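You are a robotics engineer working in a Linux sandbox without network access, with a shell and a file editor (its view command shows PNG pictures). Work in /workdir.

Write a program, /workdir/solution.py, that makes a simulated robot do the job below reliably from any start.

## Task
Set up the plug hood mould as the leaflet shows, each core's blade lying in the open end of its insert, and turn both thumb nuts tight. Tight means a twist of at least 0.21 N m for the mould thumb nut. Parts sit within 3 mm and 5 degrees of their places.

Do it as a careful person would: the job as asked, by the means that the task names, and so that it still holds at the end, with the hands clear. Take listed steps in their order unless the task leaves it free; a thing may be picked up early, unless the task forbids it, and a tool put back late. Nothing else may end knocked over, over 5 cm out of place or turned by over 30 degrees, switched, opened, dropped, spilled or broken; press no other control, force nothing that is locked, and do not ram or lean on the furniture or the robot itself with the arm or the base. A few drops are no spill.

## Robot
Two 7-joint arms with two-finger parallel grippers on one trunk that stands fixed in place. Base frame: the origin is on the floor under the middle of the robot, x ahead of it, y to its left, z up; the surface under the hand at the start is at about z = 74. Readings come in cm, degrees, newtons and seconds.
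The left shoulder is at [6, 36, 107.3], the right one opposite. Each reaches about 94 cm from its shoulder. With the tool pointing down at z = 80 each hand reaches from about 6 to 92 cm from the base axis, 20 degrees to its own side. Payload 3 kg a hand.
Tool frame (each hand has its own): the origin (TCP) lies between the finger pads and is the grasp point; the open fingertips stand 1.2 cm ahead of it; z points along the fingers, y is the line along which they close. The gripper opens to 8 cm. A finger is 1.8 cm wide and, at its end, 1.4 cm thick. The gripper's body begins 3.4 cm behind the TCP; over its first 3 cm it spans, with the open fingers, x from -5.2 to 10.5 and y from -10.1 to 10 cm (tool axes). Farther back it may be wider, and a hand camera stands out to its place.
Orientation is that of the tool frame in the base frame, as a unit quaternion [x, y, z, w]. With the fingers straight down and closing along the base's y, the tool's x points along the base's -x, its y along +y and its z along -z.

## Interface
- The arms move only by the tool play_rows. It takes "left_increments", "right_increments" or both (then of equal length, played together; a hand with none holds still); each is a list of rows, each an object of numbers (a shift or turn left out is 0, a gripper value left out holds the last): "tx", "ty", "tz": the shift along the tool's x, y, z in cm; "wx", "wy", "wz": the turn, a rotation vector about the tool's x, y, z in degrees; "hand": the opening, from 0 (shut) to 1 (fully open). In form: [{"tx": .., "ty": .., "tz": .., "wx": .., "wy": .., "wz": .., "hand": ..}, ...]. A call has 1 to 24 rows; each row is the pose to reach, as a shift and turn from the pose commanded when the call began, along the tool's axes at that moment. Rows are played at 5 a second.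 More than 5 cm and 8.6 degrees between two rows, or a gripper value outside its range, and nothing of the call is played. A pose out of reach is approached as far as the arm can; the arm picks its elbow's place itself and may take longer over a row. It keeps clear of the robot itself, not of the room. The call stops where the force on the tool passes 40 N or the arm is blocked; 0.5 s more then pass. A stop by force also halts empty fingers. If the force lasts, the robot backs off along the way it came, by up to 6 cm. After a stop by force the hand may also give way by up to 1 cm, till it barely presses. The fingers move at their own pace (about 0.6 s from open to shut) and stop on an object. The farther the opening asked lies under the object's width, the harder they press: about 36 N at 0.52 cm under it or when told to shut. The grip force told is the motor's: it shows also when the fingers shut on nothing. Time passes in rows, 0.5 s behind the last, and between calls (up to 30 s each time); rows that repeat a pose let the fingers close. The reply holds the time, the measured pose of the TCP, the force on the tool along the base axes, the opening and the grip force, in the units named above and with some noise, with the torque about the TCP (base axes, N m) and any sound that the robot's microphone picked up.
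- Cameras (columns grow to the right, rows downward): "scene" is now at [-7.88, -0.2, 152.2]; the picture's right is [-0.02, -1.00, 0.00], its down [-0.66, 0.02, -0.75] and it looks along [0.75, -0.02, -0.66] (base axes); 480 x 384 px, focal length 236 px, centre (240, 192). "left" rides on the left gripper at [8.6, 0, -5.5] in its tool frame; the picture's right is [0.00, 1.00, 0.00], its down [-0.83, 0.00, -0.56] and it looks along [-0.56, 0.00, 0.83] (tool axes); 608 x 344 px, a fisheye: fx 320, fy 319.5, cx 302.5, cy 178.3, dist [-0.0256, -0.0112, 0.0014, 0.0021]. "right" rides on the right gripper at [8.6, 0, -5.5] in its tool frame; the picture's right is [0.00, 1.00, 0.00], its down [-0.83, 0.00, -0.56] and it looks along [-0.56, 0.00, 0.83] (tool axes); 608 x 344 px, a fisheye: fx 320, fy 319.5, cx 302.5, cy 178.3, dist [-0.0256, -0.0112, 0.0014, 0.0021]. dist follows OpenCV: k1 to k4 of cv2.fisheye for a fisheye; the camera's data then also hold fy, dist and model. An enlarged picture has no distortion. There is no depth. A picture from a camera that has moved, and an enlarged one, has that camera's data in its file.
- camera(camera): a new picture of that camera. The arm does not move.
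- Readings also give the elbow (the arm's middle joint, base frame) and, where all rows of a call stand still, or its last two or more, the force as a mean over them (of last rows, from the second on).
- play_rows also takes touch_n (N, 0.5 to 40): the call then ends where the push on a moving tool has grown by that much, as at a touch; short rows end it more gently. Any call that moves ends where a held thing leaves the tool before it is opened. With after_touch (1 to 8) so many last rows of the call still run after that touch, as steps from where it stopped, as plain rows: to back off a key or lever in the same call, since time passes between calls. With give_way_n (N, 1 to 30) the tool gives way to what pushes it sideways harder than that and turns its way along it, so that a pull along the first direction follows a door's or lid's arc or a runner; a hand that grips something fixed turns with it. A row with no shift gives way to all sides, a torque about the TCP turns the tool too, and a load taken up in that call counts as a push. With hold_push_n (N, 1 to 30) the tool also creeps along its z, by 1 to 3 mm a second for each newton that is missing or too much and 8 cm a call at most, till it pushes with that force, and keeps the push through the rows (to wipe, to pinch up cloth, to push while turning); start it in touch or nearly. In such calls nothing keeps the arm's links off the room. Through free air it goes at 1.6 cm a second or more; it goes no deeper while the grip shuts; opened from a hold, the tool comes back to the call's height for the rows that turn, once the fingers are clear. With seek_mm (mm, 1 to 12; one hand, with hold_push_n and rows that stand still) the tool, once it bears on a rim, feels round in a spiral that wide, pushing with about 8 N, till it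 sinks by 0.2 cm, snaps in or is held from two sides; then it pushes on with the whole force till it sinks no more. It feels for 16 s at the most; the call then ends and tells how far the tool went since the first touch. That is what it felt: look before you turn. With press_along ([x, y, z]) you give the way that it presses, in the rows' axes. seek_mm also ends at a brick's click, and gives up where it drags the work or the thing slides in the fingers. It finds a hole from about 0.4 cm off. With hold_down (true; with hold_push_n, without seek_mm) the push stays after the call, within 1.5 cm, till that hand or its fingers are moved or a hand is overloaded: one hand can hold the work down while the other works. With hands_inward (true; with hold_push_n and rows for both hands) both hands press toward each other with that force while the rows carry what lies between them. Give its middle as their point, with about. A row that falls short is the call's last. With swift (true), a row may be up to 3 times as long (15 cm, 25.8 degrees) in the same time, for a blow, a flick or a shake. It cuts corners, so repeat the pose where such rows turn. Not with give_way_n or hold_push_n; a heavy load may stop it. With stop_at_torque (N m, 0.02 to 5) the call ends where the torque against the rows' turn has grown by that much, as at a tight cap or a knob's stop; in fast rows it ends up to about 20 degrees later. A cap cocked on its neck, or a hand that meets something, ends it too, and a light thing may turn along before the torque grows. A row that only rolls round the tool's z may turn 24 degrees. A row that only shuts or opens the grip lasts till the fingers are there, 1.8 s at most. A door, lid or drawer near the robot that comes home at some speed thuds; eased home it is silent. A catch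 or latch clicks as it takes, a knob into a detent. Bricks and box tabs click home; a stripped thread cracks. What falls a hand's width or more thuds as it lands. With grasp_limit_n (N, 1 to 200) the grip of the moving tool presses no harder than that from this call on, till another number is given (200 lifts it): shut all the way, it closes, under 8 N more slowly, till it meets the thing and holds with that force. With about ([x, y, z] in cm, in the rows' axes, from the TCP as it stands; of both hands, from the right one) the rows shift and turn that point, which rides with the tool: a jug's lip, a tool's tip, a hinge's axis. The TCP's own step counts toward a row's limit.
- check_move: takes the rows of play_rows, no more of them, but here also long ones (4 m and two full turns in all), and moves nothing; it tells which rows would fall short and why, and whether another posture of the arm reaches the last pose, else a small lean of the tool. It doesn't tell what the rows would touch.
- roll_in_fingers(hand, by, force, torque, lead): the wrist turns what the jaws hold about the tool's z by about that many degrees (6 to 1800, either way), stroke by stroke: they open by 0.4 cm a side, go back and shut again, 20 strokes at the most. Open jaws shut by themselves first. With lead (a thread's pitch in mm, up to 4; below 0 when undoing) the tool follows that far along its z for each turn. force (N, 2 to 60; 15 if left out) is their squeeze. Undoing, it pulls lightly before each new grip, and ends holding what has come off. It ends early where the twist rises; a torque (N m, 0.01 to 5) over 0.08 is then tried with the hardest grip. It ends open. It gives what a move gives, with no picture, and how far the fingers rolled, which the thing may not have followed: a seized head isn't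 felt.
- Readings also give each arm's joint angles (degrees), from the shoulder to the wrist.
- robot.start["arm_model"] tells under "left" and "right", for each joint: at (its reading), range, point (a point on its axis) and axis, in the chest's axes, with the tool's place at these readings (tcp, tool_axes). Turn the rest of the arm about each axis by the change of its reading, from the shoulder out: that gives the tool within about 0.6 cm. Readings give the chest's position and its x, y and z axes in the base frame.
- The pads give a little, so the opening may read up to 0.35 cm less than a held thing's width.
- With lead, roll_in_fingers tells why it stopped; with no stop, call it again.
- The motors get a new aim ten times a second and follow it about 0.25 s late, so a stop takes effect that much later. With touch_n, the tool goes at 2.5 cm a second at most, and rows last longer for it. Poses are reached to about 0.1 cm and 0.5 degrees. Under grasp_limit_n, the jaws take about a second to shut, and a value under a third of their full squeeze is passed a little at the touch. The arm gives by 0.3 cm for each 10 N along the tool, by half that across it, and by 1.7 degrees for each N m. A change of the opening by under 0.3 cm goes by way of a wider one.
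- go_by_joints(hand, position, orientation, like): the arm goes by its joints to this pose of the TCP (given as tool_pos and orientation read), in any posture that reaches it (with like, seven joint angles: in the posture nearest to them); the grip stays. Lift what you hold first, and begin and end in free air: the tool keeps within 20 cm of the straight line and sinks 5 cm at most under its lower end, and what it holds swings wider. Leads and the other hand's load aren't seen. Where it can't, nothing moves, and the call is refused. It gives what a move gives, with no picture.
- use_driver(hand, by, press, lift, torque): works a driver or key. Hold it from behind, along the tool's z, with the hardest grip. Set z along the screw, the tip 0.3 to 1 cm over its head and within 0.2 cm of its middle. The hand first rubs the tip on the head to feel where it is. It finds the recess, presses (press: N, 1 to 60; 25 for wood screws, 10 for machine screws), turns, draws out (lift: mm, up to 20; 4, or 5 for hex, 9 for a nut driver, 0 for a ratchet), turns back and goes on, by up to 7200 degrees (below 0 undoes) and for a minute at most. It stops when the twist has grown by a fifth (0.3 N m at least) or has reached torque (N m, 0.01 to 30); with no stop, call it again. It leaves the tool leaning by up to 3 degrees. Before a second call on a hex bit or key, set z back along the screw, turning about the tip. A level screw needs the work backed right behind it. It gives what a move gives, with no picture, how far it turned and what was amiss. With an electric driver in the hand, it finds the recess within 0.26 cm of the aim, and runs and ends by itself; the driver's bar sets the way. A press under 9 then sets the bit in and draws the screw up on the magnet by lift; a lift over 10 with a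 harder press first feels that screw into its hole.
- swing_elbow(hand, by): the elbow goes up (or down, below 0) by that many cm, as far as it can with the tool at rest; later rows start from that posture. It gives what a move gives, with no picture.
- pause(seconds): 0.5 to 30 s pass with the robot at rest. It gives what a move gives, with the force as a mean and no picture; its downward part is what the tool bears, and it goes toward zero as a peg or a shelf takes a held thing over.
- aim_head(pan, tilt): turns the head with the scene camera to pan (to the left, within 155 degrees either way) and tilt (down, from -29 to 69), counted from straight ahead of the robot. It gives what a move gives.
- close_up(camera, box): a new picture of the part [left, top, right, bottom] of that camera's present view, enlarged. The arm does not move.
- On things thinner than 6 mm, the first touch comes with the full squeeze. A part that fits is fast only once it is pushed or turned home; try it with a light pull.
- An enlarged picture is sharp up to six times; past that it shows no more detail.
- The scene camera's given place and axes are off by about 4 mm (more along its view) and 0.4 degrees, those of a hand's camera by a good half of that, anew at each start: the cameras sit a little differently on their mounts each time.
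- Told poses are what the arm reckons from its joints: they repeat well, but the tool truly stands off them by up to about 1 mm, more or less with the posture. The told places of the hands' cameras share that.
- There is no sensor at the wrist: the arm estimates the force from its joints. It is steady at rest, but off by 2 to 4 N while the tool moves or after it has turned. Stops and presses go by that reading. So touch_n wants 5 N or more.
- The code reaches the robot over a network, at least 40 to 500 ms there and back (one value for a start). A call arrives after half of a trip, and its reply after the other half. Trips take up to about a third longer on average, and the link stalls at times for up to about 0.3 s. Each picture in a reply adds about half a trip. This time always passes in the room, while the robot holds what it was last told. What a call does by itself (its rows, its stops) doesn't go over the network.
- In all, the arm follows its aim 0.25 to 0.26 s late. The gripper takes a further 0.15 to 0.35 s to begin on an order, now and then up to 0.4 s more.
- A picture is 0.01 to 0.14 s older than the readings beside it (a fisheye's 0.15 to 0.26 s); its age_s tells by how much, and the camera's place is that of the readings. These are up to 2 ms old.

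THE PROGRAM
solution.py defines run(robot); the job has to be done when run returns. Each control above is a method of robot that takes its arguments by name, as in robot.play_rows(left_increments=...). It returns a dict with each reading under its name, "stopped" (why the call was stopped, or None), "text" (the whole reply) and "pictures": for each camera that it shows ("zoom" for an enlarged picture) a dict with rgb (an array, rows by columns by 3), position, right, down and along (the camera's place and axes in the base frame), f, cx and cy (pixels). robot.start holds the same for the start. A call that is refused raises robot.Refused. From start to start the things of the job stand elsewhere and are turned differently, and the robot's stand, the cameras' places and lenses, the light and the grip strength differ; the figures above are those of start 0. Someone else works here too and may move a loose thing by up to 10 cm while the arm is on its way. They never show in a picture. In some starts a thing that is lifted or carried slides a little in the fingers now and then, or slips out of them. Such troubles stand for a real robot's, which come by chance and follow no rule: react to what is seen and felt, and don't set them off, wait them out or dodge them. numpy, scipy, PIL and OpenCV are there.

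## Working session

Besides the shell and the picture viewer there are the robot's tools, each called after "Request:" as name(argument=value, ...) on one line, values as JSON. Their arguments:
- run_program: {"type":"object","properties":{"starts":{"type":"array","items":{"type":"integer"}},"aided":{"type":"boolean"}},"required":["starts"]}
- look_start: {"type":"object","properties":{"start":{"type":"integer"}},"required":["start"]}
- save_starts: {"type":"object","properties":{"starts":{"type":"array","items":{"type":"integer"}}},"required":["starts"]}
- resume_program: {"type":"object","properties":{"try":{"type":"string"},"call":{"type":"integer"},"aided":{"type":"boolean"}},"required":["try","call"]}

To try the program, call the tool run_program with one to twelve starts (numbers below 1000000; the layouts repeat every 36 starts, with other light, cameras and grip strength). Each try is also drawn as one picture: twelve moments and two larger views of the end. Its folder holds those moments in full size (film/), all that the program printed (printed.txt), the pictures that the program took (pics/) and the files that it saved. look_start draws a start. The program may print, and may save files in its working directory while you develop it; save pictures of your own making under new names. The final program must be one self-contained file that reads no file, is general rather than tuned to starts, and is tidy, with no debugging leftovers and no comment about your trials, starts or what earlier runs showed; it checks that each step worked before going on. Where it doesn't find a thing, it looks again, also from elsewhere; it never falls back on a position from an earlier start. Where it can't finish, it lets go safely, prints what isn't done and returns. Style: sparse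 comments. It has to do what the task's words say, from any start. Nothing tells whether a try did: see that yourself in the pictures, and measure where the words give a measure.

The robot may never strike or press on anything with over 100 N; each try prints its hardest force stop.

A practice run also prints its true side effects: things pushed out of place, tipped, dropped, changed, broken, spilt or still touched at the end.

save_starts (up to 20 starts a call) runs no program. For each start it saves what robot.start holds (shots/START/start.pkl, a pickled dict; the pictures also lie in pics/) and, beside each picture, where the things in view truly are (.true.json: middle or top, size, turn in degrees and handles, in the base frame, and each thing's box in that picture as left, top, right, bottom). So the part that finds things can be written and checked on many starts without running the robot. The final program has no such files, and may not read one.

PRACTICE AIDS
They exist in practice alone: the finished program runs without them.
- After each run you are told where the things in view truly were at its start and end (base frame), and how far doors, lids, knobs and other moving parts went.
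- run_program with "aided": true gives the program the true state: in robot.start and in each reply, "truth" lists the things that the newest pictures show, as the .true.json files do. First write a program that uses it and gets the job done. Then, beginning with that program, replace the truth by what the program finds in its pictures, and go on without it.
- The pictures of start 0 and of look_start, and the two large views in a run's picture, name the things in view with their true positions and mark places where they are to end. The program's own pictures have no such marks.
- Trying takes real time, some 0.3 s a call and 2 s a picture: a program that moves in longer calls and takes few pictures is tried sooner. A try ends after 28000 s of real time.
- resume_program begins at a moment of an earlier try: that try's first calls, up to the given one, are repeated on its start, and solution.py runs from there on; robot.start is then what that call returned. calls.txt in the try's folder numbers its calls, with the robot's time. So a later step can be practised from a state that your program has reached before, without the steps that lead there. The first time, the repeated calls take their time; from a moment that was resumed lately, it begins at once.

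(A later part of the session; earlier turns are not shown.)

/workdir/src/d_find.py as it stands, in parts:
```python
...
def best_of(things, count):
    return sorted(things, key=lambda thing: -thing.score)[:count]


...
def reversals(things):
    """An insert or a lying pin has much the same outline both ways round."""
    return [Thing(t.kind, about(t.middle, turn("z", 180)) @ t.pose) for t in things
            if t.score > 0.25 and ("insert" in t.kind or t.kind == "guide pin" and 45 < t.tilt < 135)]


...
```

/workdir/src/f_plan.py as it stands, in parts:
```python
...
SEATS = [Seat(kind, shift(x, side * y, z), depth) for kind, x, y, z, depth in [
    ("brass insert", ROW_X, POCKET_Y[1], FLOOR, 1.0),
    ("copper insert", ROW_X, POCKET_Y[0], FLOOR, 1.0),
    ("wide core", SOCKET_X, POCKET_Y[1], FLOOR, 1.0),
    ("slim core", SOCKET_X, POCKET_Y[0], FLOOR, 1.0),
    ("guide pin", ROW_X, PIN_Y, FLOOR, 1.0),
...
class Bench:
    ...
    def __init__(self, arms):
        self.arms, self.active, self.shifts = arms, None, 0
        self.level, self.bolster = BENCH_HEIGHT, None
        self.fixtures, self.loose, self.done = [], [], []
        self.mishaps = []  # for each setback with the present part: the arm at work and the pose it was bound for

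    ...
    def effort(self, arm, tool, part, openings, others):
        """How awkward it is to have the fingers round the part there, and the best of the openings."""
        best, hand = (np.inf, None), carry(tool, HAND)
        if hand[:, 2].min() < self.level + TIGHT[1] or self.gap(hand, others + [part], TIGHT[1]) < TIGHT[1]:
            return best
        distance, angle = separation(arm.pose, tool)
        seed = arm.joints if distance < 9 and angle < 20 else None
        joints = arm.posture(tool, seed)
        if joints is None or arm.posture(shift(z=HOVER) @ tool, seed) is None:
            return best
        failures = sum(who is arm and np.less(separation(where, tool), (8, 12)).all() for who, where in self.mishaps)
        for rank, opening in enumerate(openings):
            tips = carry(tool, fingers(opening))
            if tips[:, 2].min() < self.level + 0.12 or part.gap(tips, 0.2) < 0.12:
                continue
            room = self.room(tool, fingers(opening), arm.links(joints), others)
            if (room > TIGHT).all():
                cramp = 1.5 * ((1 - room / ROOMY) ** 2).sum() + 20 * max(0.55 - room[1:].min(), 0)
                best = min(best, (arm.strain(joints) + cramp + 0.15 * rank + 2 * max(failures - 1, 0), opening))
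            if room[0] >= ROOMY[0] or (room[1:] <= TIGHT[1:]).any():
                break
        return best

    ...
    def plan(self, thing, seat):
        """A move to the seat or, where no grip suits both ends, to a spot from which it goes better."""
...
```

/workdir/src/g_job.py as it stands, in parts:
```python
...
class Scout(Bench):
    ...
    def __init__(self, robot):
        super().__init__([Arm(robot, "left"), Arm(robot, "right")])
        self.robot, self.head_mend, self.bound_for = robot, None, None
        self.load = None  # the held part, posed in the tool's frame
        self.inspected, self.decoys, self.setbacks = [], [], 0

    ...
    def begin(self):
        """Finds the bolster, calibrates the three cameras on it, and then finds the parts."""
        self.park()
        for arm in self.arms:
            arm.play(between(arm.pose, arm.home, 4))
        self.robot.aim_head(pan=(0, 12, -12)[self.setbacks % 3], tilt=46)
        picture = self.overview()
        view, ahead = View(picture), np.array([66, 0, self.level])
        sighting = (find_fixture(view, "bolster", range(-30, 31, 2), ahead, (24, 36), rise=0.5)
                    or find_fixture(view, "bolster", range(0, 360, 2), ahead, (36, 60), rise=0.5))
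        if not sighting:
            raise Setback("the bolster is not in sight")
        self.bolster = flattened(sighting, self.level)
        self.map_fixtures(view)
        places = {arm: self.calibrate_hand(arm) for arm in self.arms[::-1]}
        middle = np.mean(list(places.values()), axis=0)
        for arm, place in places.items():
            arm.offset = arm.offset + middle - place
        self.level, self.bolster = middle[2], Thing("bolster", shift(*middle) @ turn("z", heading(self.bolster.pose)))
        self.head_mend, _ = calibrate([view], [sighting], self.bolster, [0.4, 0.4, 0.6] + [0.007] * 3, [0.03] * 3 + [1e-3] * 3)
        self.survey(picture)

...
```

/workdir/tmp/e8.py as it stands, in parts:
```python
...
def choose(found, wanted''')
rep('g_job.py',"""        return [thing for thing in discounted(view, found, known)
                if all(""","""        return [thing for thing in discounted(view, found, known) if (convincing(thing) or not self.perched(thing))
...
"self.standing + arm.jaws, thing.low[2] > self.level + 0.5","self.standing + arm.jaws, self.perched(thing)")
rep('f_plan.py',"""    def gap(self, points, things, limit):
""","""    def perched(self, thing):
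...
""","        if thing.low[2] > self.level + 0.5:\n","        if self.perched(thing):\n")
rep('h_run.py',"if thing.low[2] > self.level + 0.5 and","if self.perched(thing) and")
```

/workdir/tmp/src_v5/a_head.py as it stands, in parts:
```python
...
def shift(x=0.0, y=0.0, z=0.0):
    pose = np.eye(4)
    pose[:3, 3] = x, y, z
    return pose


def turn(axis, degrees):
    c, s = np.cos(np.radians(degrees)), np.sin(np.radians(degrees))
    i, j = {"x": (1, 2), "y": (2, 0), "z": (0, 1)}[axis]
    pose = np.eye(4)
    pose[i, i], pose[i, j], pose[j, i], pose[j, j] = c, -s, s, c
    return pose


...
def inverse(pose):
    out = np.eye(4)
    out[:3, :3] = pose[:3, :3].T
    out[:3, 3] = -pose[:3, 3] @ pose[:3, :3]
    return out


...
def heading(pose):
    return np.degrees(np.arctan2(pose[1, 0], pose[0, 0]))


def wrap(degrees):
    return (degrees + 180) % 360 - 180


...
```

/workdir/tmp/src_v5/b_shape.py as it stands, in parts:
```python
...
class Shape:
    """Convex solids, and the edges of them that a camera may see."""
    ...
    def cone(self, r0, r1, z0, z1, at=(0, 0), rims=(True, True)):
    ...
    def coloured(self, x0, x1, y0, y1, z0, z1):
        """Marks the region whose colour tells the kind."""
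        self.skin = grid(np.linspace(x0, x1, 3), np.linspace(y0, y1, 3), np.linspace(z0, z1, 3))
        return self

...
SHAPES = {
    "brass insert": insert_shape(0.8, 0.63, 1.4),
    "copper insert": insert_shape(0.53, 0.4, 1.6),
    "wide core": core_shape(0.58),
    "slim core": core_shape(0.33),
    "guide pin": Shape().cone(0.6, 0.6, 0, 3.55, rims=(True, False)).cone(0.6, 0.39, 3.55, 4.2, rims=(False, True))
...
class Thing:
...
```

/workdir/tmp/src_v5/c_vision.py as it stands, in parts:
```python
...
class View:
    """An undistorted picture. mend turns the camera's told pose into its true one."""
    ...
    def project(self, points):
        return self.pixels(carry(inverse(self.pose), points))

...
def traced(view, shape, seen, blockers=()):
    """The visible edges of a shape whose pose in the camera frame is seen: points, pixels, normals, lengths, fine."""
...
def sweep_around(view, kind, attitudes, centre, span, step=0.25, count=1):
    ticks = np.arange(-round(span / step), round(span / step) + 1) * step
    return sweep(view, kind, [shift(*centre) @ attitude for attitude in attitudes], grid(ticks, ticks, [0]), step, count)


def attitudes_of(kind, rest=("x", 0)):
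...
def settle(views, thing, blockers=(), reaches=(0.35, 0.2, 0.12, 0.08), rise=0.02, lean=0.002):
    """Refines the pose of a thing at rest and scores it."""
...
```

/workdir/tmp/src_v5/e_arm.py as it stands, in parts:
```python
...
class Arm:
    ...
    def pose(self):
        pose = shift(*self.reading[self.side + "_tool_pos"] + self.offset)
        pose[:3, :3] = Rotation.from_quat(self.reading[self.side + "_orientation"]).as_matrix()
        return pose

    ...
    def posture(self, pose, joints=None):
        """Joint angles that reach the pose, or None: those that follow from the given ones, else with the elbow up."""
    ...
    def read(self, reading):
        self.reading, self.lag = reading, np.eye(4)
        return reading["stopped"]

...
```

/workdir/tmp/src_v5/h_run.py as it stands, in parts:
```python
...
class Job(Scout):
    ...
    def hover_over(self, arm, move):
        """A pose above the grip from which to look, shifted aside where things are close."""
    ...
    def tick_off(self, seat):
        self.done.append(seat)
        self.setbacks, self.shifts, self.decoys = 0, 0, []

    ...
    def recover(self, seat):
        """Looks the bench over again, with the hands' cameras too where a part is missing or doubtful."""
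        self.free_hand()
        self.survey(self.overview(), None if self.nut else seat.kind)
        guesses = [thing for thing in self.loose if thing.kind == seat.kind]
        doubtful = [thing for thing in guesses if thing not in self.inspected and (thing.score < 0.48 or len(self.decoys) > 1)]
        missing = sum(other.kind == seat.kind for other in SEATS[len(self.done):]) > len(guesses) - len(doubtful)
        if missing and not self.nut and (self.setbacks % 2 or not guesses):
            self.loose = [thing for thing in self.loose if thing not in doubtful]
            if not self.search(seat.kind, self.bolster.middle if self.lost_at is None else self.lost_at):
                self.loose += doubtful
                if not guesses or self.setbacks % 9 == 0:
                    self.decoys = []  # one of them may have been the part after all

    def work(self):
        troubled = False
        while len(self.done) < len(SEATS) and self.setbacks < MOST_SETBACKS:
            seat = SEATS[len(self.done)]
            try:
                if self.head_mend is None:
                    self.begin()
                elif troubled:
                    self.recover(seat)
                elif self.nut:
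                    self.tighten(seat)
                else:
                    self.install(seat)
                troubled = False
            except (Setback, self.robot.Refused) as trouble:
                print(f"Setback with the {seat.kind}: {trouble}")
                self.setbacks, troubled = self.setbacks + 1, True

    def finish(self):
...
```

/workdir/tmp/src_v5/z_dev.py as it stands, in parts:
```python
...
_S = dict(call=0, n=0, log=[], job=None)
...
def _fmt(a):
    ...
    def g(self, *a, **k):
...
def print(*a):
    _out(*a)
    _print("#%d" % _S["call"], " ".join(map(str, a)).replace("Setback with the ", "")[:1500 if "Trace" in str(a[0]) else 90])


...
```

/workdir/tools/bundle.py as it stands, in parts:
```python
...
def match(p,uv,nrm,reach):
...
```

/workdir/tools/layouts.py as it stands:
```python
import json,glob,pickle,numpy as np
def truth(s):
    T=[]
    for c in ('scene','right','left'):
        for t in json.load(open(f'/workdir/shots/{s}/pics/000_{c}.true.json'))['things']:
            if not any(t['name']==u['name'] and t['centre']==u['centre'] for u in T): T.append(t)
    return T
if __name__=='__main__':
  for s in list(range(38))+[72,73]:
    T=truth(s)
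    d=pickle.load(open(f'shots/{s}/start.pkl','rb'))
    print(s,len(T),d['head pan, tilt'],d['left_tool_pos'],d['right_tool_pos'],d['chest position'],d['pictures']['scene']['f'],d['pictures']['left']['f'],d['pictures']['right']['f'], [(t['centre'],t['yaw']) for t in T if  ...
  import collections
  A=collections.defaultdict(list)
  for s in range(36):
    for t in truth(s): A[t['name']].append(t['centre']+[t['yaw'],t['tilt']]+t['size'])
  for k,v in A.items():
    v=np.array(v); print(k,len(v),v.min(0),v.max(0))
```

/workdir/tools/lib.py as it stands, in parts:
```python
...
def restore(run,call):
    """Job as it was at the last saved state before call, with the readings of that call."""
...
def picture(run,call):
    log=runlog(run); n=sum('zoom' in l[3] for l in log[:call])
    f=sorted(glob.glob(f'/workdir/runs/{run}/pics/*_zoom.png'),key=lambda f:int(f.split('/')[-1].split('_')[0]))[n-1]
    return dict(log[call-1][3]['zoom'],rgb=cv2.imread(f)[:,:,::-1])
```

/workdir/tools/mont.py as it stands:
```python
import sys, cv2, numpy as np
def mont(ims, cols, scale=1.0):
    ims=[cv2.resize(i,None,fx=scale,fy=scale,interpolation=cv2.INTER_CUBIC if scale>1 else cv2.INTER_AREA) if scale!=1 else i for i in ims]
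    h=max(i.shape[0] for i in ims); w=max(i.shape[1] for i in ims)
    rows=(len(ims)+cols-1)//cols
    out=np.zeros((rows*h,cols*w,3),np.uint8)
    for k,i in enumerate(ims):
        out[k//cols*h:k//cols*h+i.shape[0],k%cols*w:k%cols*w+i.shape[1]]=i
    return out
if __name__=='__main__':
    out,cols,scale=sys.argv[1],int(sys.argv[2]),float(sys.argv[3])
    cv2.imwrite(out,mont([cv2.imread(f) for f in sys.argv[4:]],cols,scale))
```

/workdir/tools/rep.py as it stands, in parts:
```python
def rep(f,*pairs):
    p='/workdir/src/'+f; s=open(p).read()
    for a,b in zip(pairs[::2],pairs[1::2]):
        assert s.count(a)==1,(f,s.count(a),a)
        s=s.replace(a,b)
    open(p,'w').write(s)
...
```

```bash
cd /workdir && cat > tmp/e.py <<'E'
exec(open('/workdir/tools/rep.py').read())
rep('f_plan.py','for who, where in self.mishaps)','for who, where in self.setbacks)','2 * max(failures - 1, 0)','max(failures - 1, 0)',
'self.mishaps = []  # for each setback with the present part:','self.setbacks = []  # for each one with the present part:')
rep('g_job.py','self.inspected, self.decoys, self.setbacks = [], [], 0','self.inspected, self.decoys = [], []','[self.setbacks % 3]','[len(self.setbacks) % 3]')
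rep('h_run.py','self.setbacks, self.shifts, self.decoys = 0, 0, []','self.setbacks, self.shifts, self.decoys = [], 0, []',
'(self.setbacks % 2 or','(len(self.setbacks) % 2 or','self.setbacks % 9','len(self.setbacks) % 9','and self.setbacks < MOST','and len(self.setbacks) < MOST',
'''                self.setbacks, troubled = self.setbacks + 1, True
''','''                self.setbacks.append((self.active, self.bound_for))
                troubled = True
''')
E
python3 tmp/e.py; cat > tmp/t6.py <<'E'
exec(open('/workdir/tools/lib.py').read())
j=restore('022_start169',271)
th=[t for t in j.loose if t.kind=='guide pin'][0]
seat=SEATS[len(j.done)]
for i in range(6):
    m=j.plan(th,seat); h=j.hover_over(m.arm,m); print(_fmt(m),m.arm.posture(h) is not None and np.degrees(m.arm.posture(h)))
    j.setbacks.append((m.arm,h))
E
OMP_NUM_THREADS=1 python3 tmp/t6.py; export OMP_NUM_THREADS=1; (python3 tmp/insp.py 0 019,020,021,022 & python3 tmp/insp.py 1 019,020,021,022; wait); python3 tmp/insp_sum.py
```

```text
Move(left c8.81 w1.2 hc1.9 open3.4/2.4 pick y-158 l45 end y135 l38 SHIFT sl0 at[0.8 0.  2.8]) [ 54.75  22.29  -5.4  134.38 -82.35  40.52 -34.42]
Move(left c8.81 w1.2 hc1.9 open3.4/2.4 pick y-158 l45 end y135 l38 SHIFT sl0 at[0.8 0.  2.8]) [ 54.75  22.29  -5.4  134.38 -82.35  40.52 -34.42]
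Move(right c8.90 w1.2 hc1.9 open3.4/2.4 pick y22 l22 end y30 l60 SHIFT sl0 at[0.7 0.  2.7]) [ 56.4   25.38 -16.89 133.99 -57.06   0.74  77.61]
Move(right c8.90 w1.2 hc1.9 open3.4/2.4 pick y22 l22 end y30 l60 SHIFT sl0 at[0.7 0.  2.7]) [ 56.4   25.38 -16.89 133.99 -57.06   0.74  77.61]
Move(left c9.81 w1.2 hc1.9 open3.4/2.4 pick y-158 l45 end y135 l38 SHIFT sl0 at[0.8 0.  2.8]) [ 54.75  22.29  -5.4  134.38 -82.35  40.52 -34.42]
Move(right c9.56 w1.2 hc1.9 open3.4/2.4 pick y-158 l45 end y-135 l38 SHIFT sl0 at[0.8 0.  2.8]) [  53.02   24.16   -7.51  129.61 -135.08   20.87  -23.01]
Counter({('ok', 'ok'): 321, ('none', 'ok'): 29, ('none', 'none'): 27, ('wrong', 'none'): 8, ('wrong', 'wrong'): 5, ('wrong', 'ok'): 2}) max t 2.0426735877990723
{'guide pin': [0.53, 0.62], 'wide core': [0.63, 0.7], 'sprue bush': [0.63, 0.67], 'copper insert': [0.61, 0.68], 'thumb nut': [0.57, 0.64], 'brass insert': [0.65, 0.67], 'slim core': [0.69, 0.77], 'top plate': [0.66, 0.83]}
start45 176 none -> ok near 0.0 guide pin[75.71 21.09 76.07] h0 t0 s0.75 e3.8 {0.01 -0.01 -0.03 h0 T0}
start118 160 none -> ok near 0.1 guide pin[52.93  2.37 76.15] h0 t0 s0.55 e1.9 {0.03 -0.03 0.05 h0 T0}
start123 217 none -> none near 1.4 guide pin
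start114 164 none -> ok near 0.1 wide core[ 54.69 -25.51  75.08] h56 t26 s0.76 e9.1 {-0.01 -0.01 0.08 h0 T26}
start114 176 none -> ok near 0.1 wide core[ 54.67 -25.49  75.07] h56 t26 s0.74 e8.9 {-0.03 0.01 0.07 h0 T26}
start114 186 none -> ok near 0.1 wide core[ 54.67 -25.52  75.07] h56 t26 s0.74 e9.0 {-0.03 -0.02 0.07 h0 T26}
start114 196 none -> ok near 0.1 wide core[ 54.66 -25.55  75.07] h56 t26 s0.72 e8.6 {-0.04 -0.05 0.07 h0 T26}
start114 206 none -> ok near 0.1 wide core[ 54.67 -25.51  75.07] h56 t26 s0.74 e8.9 {-0.03 -0.01 0.07 h0 T26}
start114 216 none -> ok near 0.1 wide core[ 54.7  -25.49  75.08] h56 t26 s0.72 e8.5 {0.00 0.01 0.08 h0 T26}
start114 226 none -> ok near 0.1 wide core[ 54.7  -25.51  75.08] h56 t26 s0.73 e8.7 {0.00 -0.01 0.08 h0 T26}
start114 236 none -> ok near 0.1 wide core[ 54.7  -25.48  75.08] h56 t26 s0.72 e8.7 {0.00 0.02 0.08 h0 T26}
start114 246 none -> ok near 0.1 wide core[ 54.68 -25.5   75.07] h56 t26 s0.74 e9.0 {-0.02 0.00 0.07 h0 T26}
start114 256 none -> ok near 0.1 wide core[ 54.7  -25.5   75.07] h57 t26 s0.74 e8.8 {-0.00 -0.00 0.07 h0 T26}
start114 266 none -> ok near 0.1 wide core[ 54.68 -25.48  75.08] h56 t26 s0.73 e8.7 {-0.02 0.02 0.08 h0 T26}
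start114 276 none -> ok near 0.1 wide core[ 54.7  -25.5   75.08] h56 t26 s0.74 e8.8 {-0.00 -0.00 0.08 h0 T26}
start114 286 none -> ok near 0.1 wide core[ 54.68 -25.51  75.08] h56 t26 s0.74 e8.9 {-0.02 -0.01 0.08 h0 T26}
start114 296 none -> ok near 0.1 wide core[ 54.68 -25.5   75.08] h56 t26 s0.72 e8.6 {-0.02 -0.00 0.08 h0 T26}
start114 306 none -> ok near 0.1 wide core[ 54.67 -25.51  75.07] h56 t26 s0.73 e8.8 {-0.03 -0.01 0.07 h0 T26}
start114 316 none -> ok near 0.1 wide core[ 54.68 -25.49  75.08] h56 t26 s0.73 e8.7 {-0.02 0.01 0.08 h0 T26}
start114 326 none -> ok near 0.1 wide core[ 54.66 -25.48  75.08] h56 t26 s0.72 e9.0 {-0.04 0.02 0.08 h0 T26}
start114 336 none -> ok near 0.1 wide core[ 54.7  -25.5   75.08] h56 t26 s0.73 e8.8 {0.00 0.00 0.08 h0 T26}
start114 346 none -> ok near 0.1 wide core[ 54.71 -25.5   75.08] h56 t26 s0.72 e8.6 {0.01 -0.00 0.08 h0 T26}
start114 356 none -> ok near 0.1 wide core[ 54.72 -25.5   75.08] h56 t26 s0.73 e8.8 {0.02 -0.00 0.08 h0 T26}
start134 177 none -> ok near 0.2 guide pin[53.3  14.66 76.05] h0 t0 s0.53 e1.7 {-0.00 -0.04 -0.05 h0 T0}
start134 216 none -> ok near 0.2 guide pin[53.28 14.65 76.06] h0 t0 s0.55 e1.9 {-0.02 -0.05 -0.04 h0 T0}
start140 68 wrong -> wrong near 4.2 brass insert[64.35  4.45 77.02] h175 t62 s0.51 e5.2 {WRONG 0.05 0.15 0.22 h0 T29}
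start140 71 wrong -> wrong near 3.6 brass insert[64.13  4.03 77.33] h-180 t75 s0.68 e10.6 {WRONG -0.17 -0.27 0.53 h0 T29}
start140 137 wrong -> wrong near 4.2 brass insert[64.31  3.95 77.07] h-179 t64 s0.55 e8.4 {WRONG 0.01 -0.35 0.27 h0 T29}
start140 140 wrong -> none near 1.6 brass insert
start140 143 wrong -> ok near 0.4 brass insert[64.3   4.35 76.77] h0 t28 s0.65 e11.3 {0.00 0.05 -0.03 h0 T29}
start140 341 none -> none near 1.4 guide pin
start61 205 none -> none near 1.4 guide pin
start124 172 wrong -> ok near 0.1 guide pin[57.52 10.82 76.09] h0 t0 s0.59 e2.3 {0.02 -0.08 -0.01 h0 T0}
start136 242 none -> none near 1.5 guide pin
start157 141 wrong -> wrong near 0.1 copper insert[ 64.38 -13.67  77.14] h20 t68 s0.73 e11.1 {WRONG 0.08 -0.27 -0.26 h0 T127}
start157 241 wrong -> wrong near 1.7 wide core[ 83.49 -31.15  74.99] h-4 t26 s0.54 e5.9 {WRONG -2.11 -0.15 -0.61 h0 T0}
start157 244 none -> none near 2.2 wide core
start179 241 none -> ok near 0.0 guide pin[ 57.44 -18.09  74.62] h-29 t90 s0.63 e3.6 {-0.06 0.01 0.02 h0 T90}
start179 304 none -> ok near 0.1 guide pin[ 57.3  -18.06  74.63] h-28 t90 s0.62 e3.7 {-0.20 0.04 0.03 h0 T90}
start179 605 none -> ok near 0.1 guide pin[ 57.39 -18.13  74.61] h152 t90 s0.60 e3.3 {-0.11 -0.03 0.01 h0 T90}
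start179 711 none -> ok near 0.1 guide pin[ 57.38 -18.13  74.6 ] h152 t90 s0.55 e3.3 {-0.12 -0.03 0.00 h0 T90}
start179 987 none -> ok near 0.1 guide pin[ 57.27 -18.06  74.63] h-29 t90 s0.60 e3.4 {-0.23 0.04 0.03 h0 T90}
```

```bash
cd /workdir
cat src/b_shape.py
```

```text
# ---------------------------------------------------------------- shapes

class Shape:
    """Convex solids, and the edges of them that a camera may see."""

    def __init__(self, spacing=0.16):
        self.spacing = spacing
        self.solids, self.cones, self.sights = [], [], {}
        self.corners = self.points = self.tangents = self.skin = np.zeros((0, 3))
        self.fine = np.zeros(0, bool)

    def _add(self, points, tangents, fine):
        self.points = np.vstack([self.points, points])
        self.tangents = np.vstack([self.tangents, tangents])
        self.fine = np.r_[self.fine, np.full(len(points), fine)]

    def _along(self, a, b):
        a, b = np.asarray(a, float), np.asarray(b, float)
        n = max(1, int(round(np.linalg.norm(b - a) / self.spacing)) - 1)
        return a + np.outer(np.arange(1, n + 1) / (n + 1), b - a), np.tile(unit(b - a), (n, 1))

    def line(self, *corners, fine=False):
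        for a, b in zip(corners, corners[1:]):
            self._add(*self._along(a, b), fine)
        return self

    def frame(self, x0, x1, y0, y1, z, fine=False):
        return self.line((x0, y0, z), (x1, y0, z), (x1, y1, z), (x0, y1, z), (x0, y0, z), fine=fine)

    def ring(self, radius, z, at=(0, 0)):
        a = np.linspace(0, 2 * np.pi, max(12, int(2 * np.pi * radius / self.spacing)), endpoint=False)
        self._add(np.c_[at[0] + radius * np.cos(a), at[1] + radius * np.sin(a), z + 0 * a],
                  np.c_[-np.sin(a), np.cos(a), 0 * a], False)
        return self

    def solid(self, corners):
        corners = np.array(list(corners), float)
        planes = np.unique(ConvexHull(corners).equations.round(6), axis=0)
        self.solids.append((planes[:, :3], -planes[:, 3], corners.min(0), corners.max(0)))
        self.corners = np.vstack([self.corners, corners])
        self.middle = (self.corners.min(0) + self.corners.max(0)) / 2
        self.radius = np.linalg.norm(self.corners - self.middle, axis=1).max()
        return self

    def box(self, x0, x1, y0, y1, z0, z1, edges=True, bevel=0.0):
        self.solid(itertools.product((x0, x1), (y0, y1), (z0, z1)))
        if edges:
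            x0, y0, z0, x1, y1, z1 = x0 + bevel, y0 + bevel, z0 + bevel, x1 - bevel, y1 - bevel, z1 - bevel
            self.frame(x0, x1, y0, y1, z0).frame(x0, x1, y0, y1, z1)
            for x, y in itertools.product((x0, x1), (y0, y1)):
                self.line((x, y, z0), (x, y, z1))
        return self

    def cone(self, r0, r1, z0, z1, at=(0, 0), rims=(True, True)):
        a = np.linspace(0, 2 * np.pi, 20, endpoint=False)
        ends = (r0, z0), (r1, z1)
        self.solid(np.vstack([np.c_[at[0] + r * np.cos(a), at[1] + r * np.sin(a), z + 0 * a] for r, z in ends]))
        self.cones.append((r0, r1, z0, z1, at))
        for shown, (r, z) in zip(rims, ends):
            if shown:
                self.ring(r, z, at)
        return self

    def coloured(self, x0, x1, y0, y1, z0, z1):
        """Marks the region whose colour tells the kind."""
        self.skin = grid(np.linspace(x0, x1, 3), np.linspace(y0, y1, 3), np.linspace(z0, z1, 3))
        return self

    def hides(self, points, eye, grow=-0.04):
        hidden = np.zeros(len(points), bool)
        for normals, offsets, _, _ in self.solids:
            rate = (eye - points) @ normals.T + 1e-12
            t = (offsets + grow - points @ normals.T) / rate
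            hidden |= np.where(rate < 0, t, 0).max(1) < np.minimum(np.where(rate > 0, t, 1).min(1), 1)
        return hidden

    def gap(self, points, limit):
        """The least distance from the points, up to limit; below 0 inside."""
        for normals, offsets, low, high in self.solids:
            near = points[((points > low - limit) & (points < high + limit)).all(1)]
            if len(near):
                outside = np.linalg.norm(np.maximum(np.maximum(low - near, near - high), 0), axis=1)
                faces = (near @ normals.T - offsets).max(1)
                limit = min(limit, np.where(outside > 0, np.maximum(outside, faces), faces).min())
        return limit

    def outline(self, eye):
        """Edge points in sight from eye (shape frame), their tangents, and which of them are fine detail."""
        points, tangents = [self.points], [self.tangents]
        for r0, r1, z0, z1, at in self.cones:
            dx, dy = eye[0] - at[0], eye[1] - at[1]
            ratio = (r0 + (r1 - r0) * (eye[2] - z0) / (z1 - z0)) / (np.hypot(dx, dy) + 1e-9)
            for side in (1, -1) if abs(ratio) < 1 else ():
                a = np.arctan2(dy, dx) + side * np.arccos(ratio)
                p, t = self._along(*[(at[0] + r * np.cos(a), at[1] + r * np.sin(a), z) for r, z in ((r0, z0), (r1, z1))])
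                points.append(p)
                tangents.append(t)
        points, tangents = np.vstack(points), np.vstack(tangents)
        fine = np.r_[self.fine, np.zeros(len(points) - len(self.fine), bool)]
        keep = ~self.hides(points, eye) & (np.abs((unit(eye - points) * tangents).sum(1)) < 0.96)
        return points[keep], tangents[keep], fine[keep]

    def sketch(self, eye):
        """A thinned outline for searching, kept for like directions of view."""
        way = eye - self.middle
        key = (*np.round(6 * unit(way)).astype(int), np.linalg.norm(way) > 45)
        if key not in self.sights:
            points, tangents, fine = self.outline(eye)
            some = np.flatnonzero(~fine)
            some = some[np.linspace(0, len(some) - 1, min(len(some), int(36 + 8 * self.radius))).astype(int)]
            self.sights[key] = points[some], tangents[some]
        return self.sights[key]


ROW_X, SOCKET_X, SLAB_TOP, FLOOR, SPACER_TOP, STUD_TOP = 1.3, -2.6, 2.37, 1.4, 3.77, 7.2
POCKET_Y, PIN_Y, STUD_Y, PLATE_TOP, THREAD_PITCH = (1.8, 5.4), 8.2, 10.8, 5.0, 0.125


def insert_shape(cavity, notch, floor):
    s = Shape().box(-2, 2, -1.2, 1.2, 0, floor, False).frame(-1.97, 1.97, -1.17, 1.17, 0.03)
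    s.box(1, 2, -1.2, 1.2, 0, 1.83, False).box(-2, -1.6, -1.2, 1.2, 0, 1.73, False)
    for k in (-1, 1):
        s.box(-2, 2, k * cavity, k * 1.2, 0, 2, False).box(1, 2, k * 0.17, k * 1.2, 0, 2, False)
        s.line((-1.97, k * notch, 1.97), (-1.97, k * 1.17, 1.97), (1.97, k * 1.17, 1.97), (1.97, k * notch, 1.97))
        s.line((1.97, k * notch, 2), (1.97, k * 0.17, 2), (1, k * 0.17, 2), (1, k * cavity, 2), (-1.6, k * cavity, 2),
               (-1.6, k * notch, 2), (-2, k * notch, 2), fine=True)
        for x in (-1.97, 1.97):
            s.line((x, k * 1.17, 0), (x, k * 1.17, 2))
    s.frame(-1.6, 1, -cavity, cavity, floor, True).frame(-2, -1.6, -notch, notch, 1.73, True)
    return s.coloured(-1.5, 1.5, -0.8, 0.8, 1.5, 1.9)


def core_shape(blade):
    s = Shape().box(-0.8, 0.8, -0.8, 0.8, 0, 3.2, bevel=0.025).box(0.8, 4.4, -blade, blade, 1.75, 2.23, bevel=0.015)
    return s.coloured(-0.45, 0.45, -0.45, 0.45, 0.8, 2.8)


def plate_shape():
    s = Shape(0.3).box(-2.2, 2.2, -12.5, 12.5, 0.4, 1.6, bevel=0.025).ring(0.74, 1.58)
    s.box(-2, 2, -6.6, 6.6, 0, 0.4, False)
    for k in (-1, 1):
        s.ring(0.67, 1.58, (0, k * PIN_Y)).ring(0.51, 1.58, (0, k * STUD_Y))
    return s.coloured(-1.5, 1.5, -10, 6, 1.5, 1.6)


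def bolster_shape():
    s = Shape(0.3).box(-4.5, 4.5, -12.5, 12.5, 0, 2.4, bevel=0.025)
    for k in (-1, 1):
        for y in POCKET_Y:
            s.frame(ROW_X - 2.06, ROW_X + 2.06, k * y - 1.26, k * y + 1.26, SLAB_TOP)
            s.frame(SOCKET_X - 0.86, SOCKET_X + 0.86, k * y - 0.86, k * y + 0.86, SLAB_TOP)
        stud = ROW_X, k * STUD_Y
        s.ring(0.64, SLAB_TOP, (ROW_X, k * PIN_Y)).cone(1.1, 1.1, 2.4, SPACER_TOP, stud)
        s.cone(0.4, 0.4, SPACER_TOP, STUD_TOP - 0.05, stud, (False, False)).ring(0.31, STUD_TOP, stud)
    return s.coloured(-4.1, -3.8, -11, 11, 2.3, 2.4)


def rack_shape():
    s = Shape(0.5).box(-13, 13, -5.1, 5.1, 0, 3)
    s.cone(0.85, 0.85, 3, 13, (10, 0), (True, False)).cone(1.35, 1.35, 13, 24, (10, 0), (False, False))
    for y in (-2.8, 2.8):
        s.cone(1.05, 1.05, 3, 5.6, (-10, y)).cone(0.95, 0.95, 3, 7, (-4, y)).cone(0.6, 0.6, 3, 20, (2.5, y))
    return s


SHAPES = {
    "brass insert": insert_shape(0.8, 0.63, 1.4),
    "copper insert": insert_shape(0.53, 0.4, 1.6),
    "wide core": core_shape(0.58),
    "slim core": core_shape(0.33),
    "guide pin": Shape().cone(0.6, 0.6, 0, 3.55, rims=(True, False)).cone(0.6, 0.39, 3.55, 4.2, rims=(False, True))
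    .coloured(-0.2, 0.2, -0.2, 0.2, 1.5, 3.8),
    "top plate": plate_shape(),
    "sprue bush": Shape().cone(0.68, 0.68, 0, 1.1, rims=(True, False)).cone(1.39, 1.39, 1.1, 2.45)
    .ring(0.66, 2.5).ring(0.29, 2.5).coloured(-0.8, 0.8, -0.8, 0.8, 1.4, 2),
    "thumb nut": Shape().cone(0.79, 0.79, 0, 0.53, rims=(True, False)).cone(1.5, 1.5, 0.53, 1.57)
    .ring(0.46, 1.6).ring(0.46, 0).coloured(-0.85, 0.85, -0.85, 0.85, 1.2, 1.5),
    "bolster": bolster_shape(),
    "pin block": Shape(0.3).box(-5, 5, -3, 3, 0, 1.8).ring(0.7, 1.8, (2.8, 0)).ring(0.7, 1.8, (-2.8, 0)),
    "bush block": Shape(0.3).box(-2.5, 2.5, -2.5, 2.5, 0, 1.6).ring(0.75, 1.6),
    "rack": rack_shape(),
    "leaflet": Shape(0.6).solid((x, y, z) for x, z in ((0, 0), (14.9, 25.8), (15.5, 0)) for y in (-21, 21))
    .line((7, -21, 12.15), (0, -21, 0), (0, 21, 0), (7, 21, 12.15)),
}
PARTS = {"brass insert": 2, "copper insert": 2, "wide core": 2, "slim core": 2, "guide pin": 2, "top plate": 1,
         "sprue bush": 1, "thumb nut": 2}
ROUND = ("guide pin", "sprue bush", "thumb nut")

# The ways in which each part can rest on a flat surface; upright comes first.
INSERT_RESTS = [("x", 0), ("x", 90), ("x", -90), ("x", 180), ("y", 90), ("y", -90)]
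CORE_RESTS = [("x", 0), ("y", 26), ("x", 90), ("x", -90), ("y", -90), ("y", 180), ("y", 165)]
RESTS = {"brass insert": INSERT_RESTS, "copper insert": INSERT_RESTS, "wide core": CORE_RESTS, "slim core": CORE_RESTS,
         "guide pin": [("y", 0), ("y", 90), ("y", 180)], "sprue bush": [("y", 0), ("y", 90), ("y", 57), ("y", 180)],
         "thumb nut": [("y", 0), ("y", 180), ("y", 90)], "top plate": [("y", 0), ("y", 90), ("y", -90), ("y", 180)]}
DECKS = {"bolster": 2.4, "top plate": 1.6, "pin block": 1.8, "bush block": 1.6, "rack": 3}  # tops that a part may land on


class Thing:
    def __init__(self, kind, pose, score=0.0):
        self.kind, self.pose, self.shape = kind, pose, SHAPES[kind]
        self.score, self.evidence, self.middle = score, 0.0, carry(pose, self.shape.middle)
        corners = carry(pose, self.shape.corners)
        self.low, self.high = corners.min(0), corners.max(0)

    @property
    def tilt(self):
        return angle_between(self.pose[:3, 2], UP)

    def gap(self, points, limit):
        near = points[np.linalg.norm(points - self.middle, axis=1) < self.shape.radius + max(limit, 0)]
        return self.shape.gap(carry(inverse(self.pose), near), limit) if len(near) else limit

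    def hides(self, points, eye, grow):
        back = inverse(self.pose)
        return self.shape.hides(carry(back, points), carry(back, eye), grow)


def resting(kind, attitude):
    """The pose with that attitude in which the thing's middle is over the origin and it rests on z = 0."""
    shape, pose = SHAPES[kind], attitude.copy()
    pose[:3, 3] = 0
    x, y, _ = carry(pose, shape.middle)
    return shift(-x, -y, -carry(pose, shape.corners)[:, 2].min()) @ pose
```

```bash
cd /workdir && cat > tmp/pv.py <<'E'
exec(open('tools/lib.py').read())
def at(run,c):
    j=restore(run,c-1); arm=j.arms[j.log[c-1][1]['camera']=='right']; p=picture(run,c); _S['truth']=j.log[c-1][2].get('truth')
    view=View(dict(p,position=p['position']+arm.offset),arm.mend); arm.look=lambda *a:view
    return j,arm,view
def crop(view,t,half=130,k=1.5,over=True):
    u=view.project(t.middle)
    M=np.array([[k,0,k*(half-u[0])],[0,k,k*(half-u[1])]])
    im=cv2.warpAffine((255*(np.clip(view.rgb[:,:,::-1],0,255)/255.)**.75).astype(np.uint8),M,(int(2*half*k),)*2,flags=cv2.INTER_CUBIC)
    if over:
        for p in traced(view,t.shape,inverse(view.pose)@t.pose)[1]:
            cv2.circle(im,tuple(np.round(M@np.r_[p,1]).astype(int).tolist()),1,(0,255,0),-1)
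    return im
CASES=[('022_start179',241,(57.5,-18.1)),('022_start179',984,(57.5,-18.1)),('018_start25',226,(66.8,19.5)),('022_start169',257,(66.8,19.5)),('022_start169',259,(66.8,19.5)),('021_start138',232,(79.5,-6.8)),('021_start138',235,(79.5,-6.8)),('021_start137',187,(77.9,23.3))]
if __name__=='__main__':
    ims=[]
    for run,c,xy in CASES:
        j,arm,view=at(run,c); known=j.standing+arm.jaws
        G=[settle([view],g,known,rise=.05) for g in sweep_around(view,'guide pin',attitudes_of('guide pin',('y',90)),np.r_[xy,j.level],.3,.1,1)]
        G+=[settle([view],g,known,rise=.05) for g in reversals(G)]
        print(run,c,_fmt(G)); ims.append(crop(view,best_of(G,1)[0]))
    cv2.imwrite('tmp/m.png',np.vstack([np.hstack(ims[:4]),np.hstack(ims[4:])]))
E
OMP_NUM_THREADS=1 python3 tmp/pv.py
```

```text
022_start179 241 [guide pin[ 57.44 -18.1   74.62] h-29 t90 s0.58 e3.6 {-0.06 0.00 0.02 h0 T90}; guide pin[ 57.37 -18.05  74.62] h151 t90 s0.41 e2.0 {-0.13 0.05 0.02 h0 T90}]
022_start179 984 [guide pin[ 57.44 -18.06  74.62] h-28 t90 s0.67 e4.9 {-0.06 0.04 0.02 h0 T90}; guide pin[ 57.39 -18.03  74.63] h151 t90 s0.55 e3.8 {-0.11 0.07 0.03 h0 T90}]
018_start25 226 [guide pin[66.69 19.52 74.49] h24 t90 s0.76 e6.2 {-0.11 0.02 -0.11 h0 T90}; guide pin[66.76 19.49 74.44] h-155 t90 s0.64 e4.8 {-0.04 -0.01 -0.16 h0 T90}]
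022_start169 257 [guide pin[66.82 19.42 74.61] h-158 t90 s0.75 e5.1 {0.02 -0.08 0.01 h0 T90}; guide pin[67.05 19.51 74.62] h22 t90 s0.56 e3.3 {0.25 0.01 0.02 h0 T90}]
022_start169 259 [guide pin[66.8  19.38 74.62] h-158 t90 s0.65 e4.8 {-0.00 -0.12 0.02 h0 T90}; guide pin[66.87 19.41 74.62] h22 t90 s0.54 e3.7 {0.07 -0.09 0.02 h0 T90}]
021_start138 232 [guide pin[79.31 -6.83 74.56] h72 t90 s0.65 e4.2 {-0.19 -0.03 -0.04 h0 T90}; guide pin[79.27 -6.94 74.56] h-108 t90 s0.49 e2.7 {-0.23 -0.14 -0.04 h0 T90}]
021_start138 235 [guide pin[79.35 -6.8  74.53] h72 t90 s0.63 e4.6 {-0.15 -0.00 -0.07 h0 T90}; guide pin[79.34 -6.81 74.54] h-108 t90 s0.57 e4.1 {-0.16 -0.01 -0.06 h0 T90}]
021_start137 187 [guide pin[77.89 23.21 74.65] h107 t90 s0.64 e3.9 {-0.01 -0.09 0.05 h0 T90}; guide pin[77.97 22.97 74.66] h-74 t90 s0.44 e2.1 {0.07 -0.33 0.06 h0 T90}]
```

View /workdir/tmp/m.png

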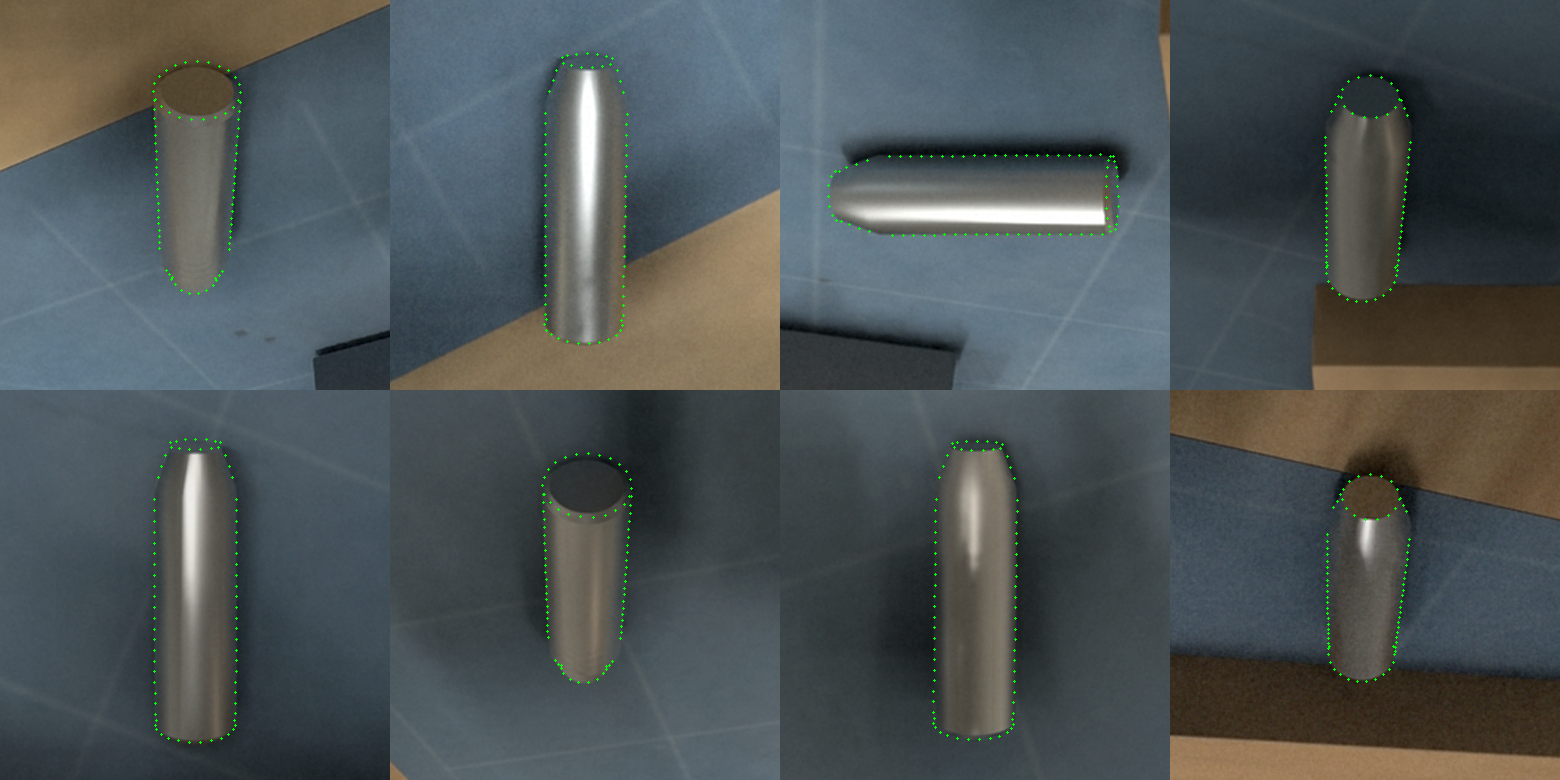

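```bash
cd /workdir && cat > tmp/t9.py <<'E'
__name__='x'; exec(open('tmp/pv.py').read())
import re
CASES+=[('022_start179',c,(57.5,-18.1)) for c in(304,605,711,987)]
V=[(at(r,c),xy) for r,c,xy in CASES]
S=[]
for run in [r[5:] for p in ('020','022') for r in sorted(glob.glob('runs/%s_*'%p))]:
    for l in open(f'runs/{run}/trace.txt'):
        m=re.match(r'#(\d+) (seat|inspect \w+) guide pin\[(.*?)\] h\S+ t0 .*',l)
        if m and 'WRONG' not in l.split('}')[0]: S.append((at(run,int(m[1])),np.array(m[3].split(),float),m[2][:4]))
print(len(S))
for name,sh in (('old',SHAPES['guide pin']),)+tuple(((r,h),Shape().cone(r,.6,0,h,rims=(True,False)).cone(0.6, 0.6, h, 3.55, rims=(False, False)).cone(0.6, 0.39, 3.55, 4.2, rims=(False, True)).coloured(-0.2, 0.2, -0.2, 0.2, 1.5, 3.8)) for r,h in((.53,.1),(.51,.15),(.55,.1))):
    SHAPES['guide pin']=sh; out=[]
    for (j,arm,view),xy in V:
        known=j.standing+arm.jaws
        G=[settle([view],g,known,rise=.05) for g in sweep_around(view,'guide pin',attitudes_of('guide pin',('y',90)),np.r_[xy,j.level],.3,.1,1)]
        G+=[settle([view],Thing(g.kind,g.pose@shift(z=z)),known,rise=.05) for g in reversals(G)+G for z in(-.15,0,.15)]
        h={57.5:-29,66.8:-158,79.5:72,77.9:107}[xy[0]]
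        if len(out)==2: h=24
        a=max(g.score for g in G if abs(wrap(heading(g.pose)-h))<30); b=max(g.score for g in G if abs(wrap(heading(g.pose)-h))>150)
        out.append((a,a-b))
    print(name,np.array(out).T)
    for what in('insp','seat'):
        out=[]
        for (j,arm,view),mid,w in S:
            if w!=what: continue
            known=j.standing+arm.jaws
            a,b=[settle([view],Thing('guide pin',shift(*mid)@turn('y',t)@shift(z=-2.1)),known,(.2,.12,.08)) for t in(0,180)]
            out.append((a.score,a.score-b.score))
        print('  ',what,np.percentile(out,[0,10,50,100],axis=0).T.tolist().__repr__()[:0],np.percentile(out,[0,10,50,100],axis=0).T.ravel())
E
OMP_NUM_THREADS=1 python3 tmp/t9.py
```

```text
97
old [[0.58 0.67 0.78 0.76 0.65 0.66 0.66 0.65 0.58 0.55 0.56 0.55]
 [0.   0.11 0.14 0.19 0.11 0.02 0.08 0.21 0.   0.   0.02 0.03]]
   insp  [ 0.27  0.51  0.62  0.79 -0.11  0.16  0.24  0.4 ]
   seat  [0.5  0.61 0.71 0.82 0.2  0.25 0.31 0.61]Traceback (most recent call last):
  File "/workdir/tmp/t9.py", line 19, in <module>
    a=max(g.score for g in G if abs(wrap(heading(g.pose)-h))<30); b=max(g.score for g in G if abs(wrap(heading(g.pose)-h))>150)
ValueError: max() iterable argument is empty
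```

```bash
cd /workdir && python3 - <<'E'
s=open('tmp/t9.py').read()
s=s.replace("""        G=[settle([view],g,known,rise=.05) for g in sweep_around(view,'guide pin',attitudes_of('guide pin',('y',90)),np.r_[xy,j.level],.3,.1,1)]
        G+=[settle([view],Thing(g.kind,g.pose@shift(z=z)),known,rise=.05) for g in reversals(G)+G for z in(-.15,0,.15)]
""","").replace("""        if len(out)==2: h=24
""","""        if len(out)==2: h=24
        P=[p for p in attitudes_of('guide pin',('y',90))]
        G=[settle([view],g,known,rise=.05) for g in sweep_around(view,'guide pin',P,np.r_[xy,j.level],.3,.1,1)]
        G+=[settle([view],Thing(g.kind,g.pose@shift(z=z)),known,rise=.05) for g in reversals(G)+G for z in(-.15,0,.15)]
        if not any(abs(wrap(heading(g.pose)-h))<30 for g in G): print(len(out),_fmt(G[:2])); out.append((0,0)); continue
""")
open('tmp/t9.py','w').write(s)
E
OMP_NUM_THREADS=1 python3 tmp/t9.py; grep -n "def heading" -A6 src/a_head.py
```

```text
97
old [[0.58 0.67 0.78 0.76 0.65 0.66 0.66 0.65 0.58 0.55 0.56 0.55]
 [0.   0.11 0.14 0.19 0.11 0.02 0.08 0.21 0.   0.   0.02 0.03]]
   insp  [ 0.27  0.51  0.62  0.79 -0.11  0.16  0.24  0.4 ]
   seat  [0.5  0.61 0.71 0.82 0.2  0.25 0.31 0.61]
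1 [guide pin[ 57.42 -18.05  74.64] h152 t90 s0.67 e4.9 {-0.08 0.05 0.04 h0 T90}; guide pin[ 57.42 -18.05  74.65] h152 t90 s0.59 e4.2 {-0.08 0.05 0.05 h0 T90}]
10 [guide pin[ 57.25 -18.07  74.63] h152 t90 s0.62 e4.0 {-0.25 0.03 0.03 h0 T90}; guide pin[ 57.2  -18.04  74.62] h152 t90 s0.46 e2.2 {-0.30 0.06 0.02 h0 T90}]
(0.53, 0.1) [[ 0.66  0.    0.81  0.51  0.67  0.74  0.67  0.44  0.64  0.62  0.    0.62]
 [ 0.18  0.    0.14 -0.26  0.11  0.17  0.07 -0.21  0.15  0.16  0.    0.16]]
   insp  [0.27 0.52 0.64 0.8  0.04 0.14 0.22 0.35]
   seat  [0.51 0.61 0.71 0.82 0.13 0.17 0.21 0.47]
0 [guide pin[ 57.45 -18.1   74.62] h151 t90 s0.67 e4.3 {-0.05 -0.00 0.02 h0 T90}; guide pin[ 57.38 -18.06  74.6 ] h151 t90 s0.49 e2.5 {-0.12 0.04 -0.00 h0 T90}]
1 [guide pin[ 57.42 -18.05  74.64] h152 t90 s0.65 e4.6 {-0.08 0.05 0.04 h0 T90}; guide pin[ 57.42 -18.05  74.66] h152 t90 s0.60 e4.1 {-0.08 0.05 0.06 h0 T90}]
8 [guide pin[ 57.31 -18.07  74.63] h152 t90 s0.65 e4.2 {-0.19 0.03 0.03 h0 T90}; guide pin[ 57.24 -18.03  74.6 ] h152 t90 s0.47 e2.4 {-0.26 0.07 0.00 h0 T90}]
9 [guide pin[ 57.3  -18.08  74.62] h152 t90 s0.62 e3.9 {-0.20 0.02 0.02 h0 T90}; guide pin[ 57.22 -18.03  74.6 ] h151 t90 s0.46 e2.2 {-0.28 0.07 -0.00 h0 T90}]
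10 [guide pin[ 57.28 -18.08  74.62] h152 t90 s0.64 e4.1 {-0.22 0.02 0.02 h0 T90}; guide pin[ 57.21 -18.04  74.59] h152 t90 s0.47 e2.4 {-0.29 0.06 -0.01 h0 T90}]
11 [guide pin[ 57.31 -18.08  74.62] h152 t90 s0.63 e4.0 {-0.19 0.02 0.02 h0 T90}; guide pin[ 57.23 -18.03  74.6 ] h152 t90 s0.46 e2.3 {-0.27 0.07 -0.00 h0 T90}]
(0.51, 0.15) [[ 0.    0.    0.81  0.57  0.67  0.75  0.66  0.44  0.    0.    0.    0.  ]
 [ 0.    0.    0.14 -0.2   0.11  0.16  0.07 -0.2   0.    0.    0.    0.  ]]
   insp  [0.3  0.52 0.64 0.78 0.07 0.13 0.2  0.35]
   seat  [0.5  0.61 0.71 0.82 0.1  0.16 0.2  0.38]
3 [guide pin[66.81 19.42 74.63] h22 t90 s0.79 e5.2 {WRONG -2.49 33.52 -2.87 h0 T0}; guide pin[66.83 19.43 74.63] h22 t90 s0.51 e2.8 {WRONG -2.47 33.53 -2.87 h0 T0}]
(0.55, 0.1) [[ 0.63  0.68  0.79  0.    0.66  0.73  0.66  0.35  0.63  0.61  0.61  0.61]
 [ 0.15  0.1  -0.01  0.    0.1   0.17  0.06 -0.3   0.14  0.18  0.15  0.14]]
   insp  [0.28 0.52 0.63 0.8  0.03 0.16 0.23 0.35]
   seat  [0.51 0.61 0.71 0.82 0.14 0.19 0.26 0.5 ]
56:def heading(pose):
57-    return np.degrees(np.arctan2(pose[1, 0], pose[0, 0]))
58-
59-
60-def wrap(degrees):
61-    return (degrees + 180) % 360 - 180
62-
```

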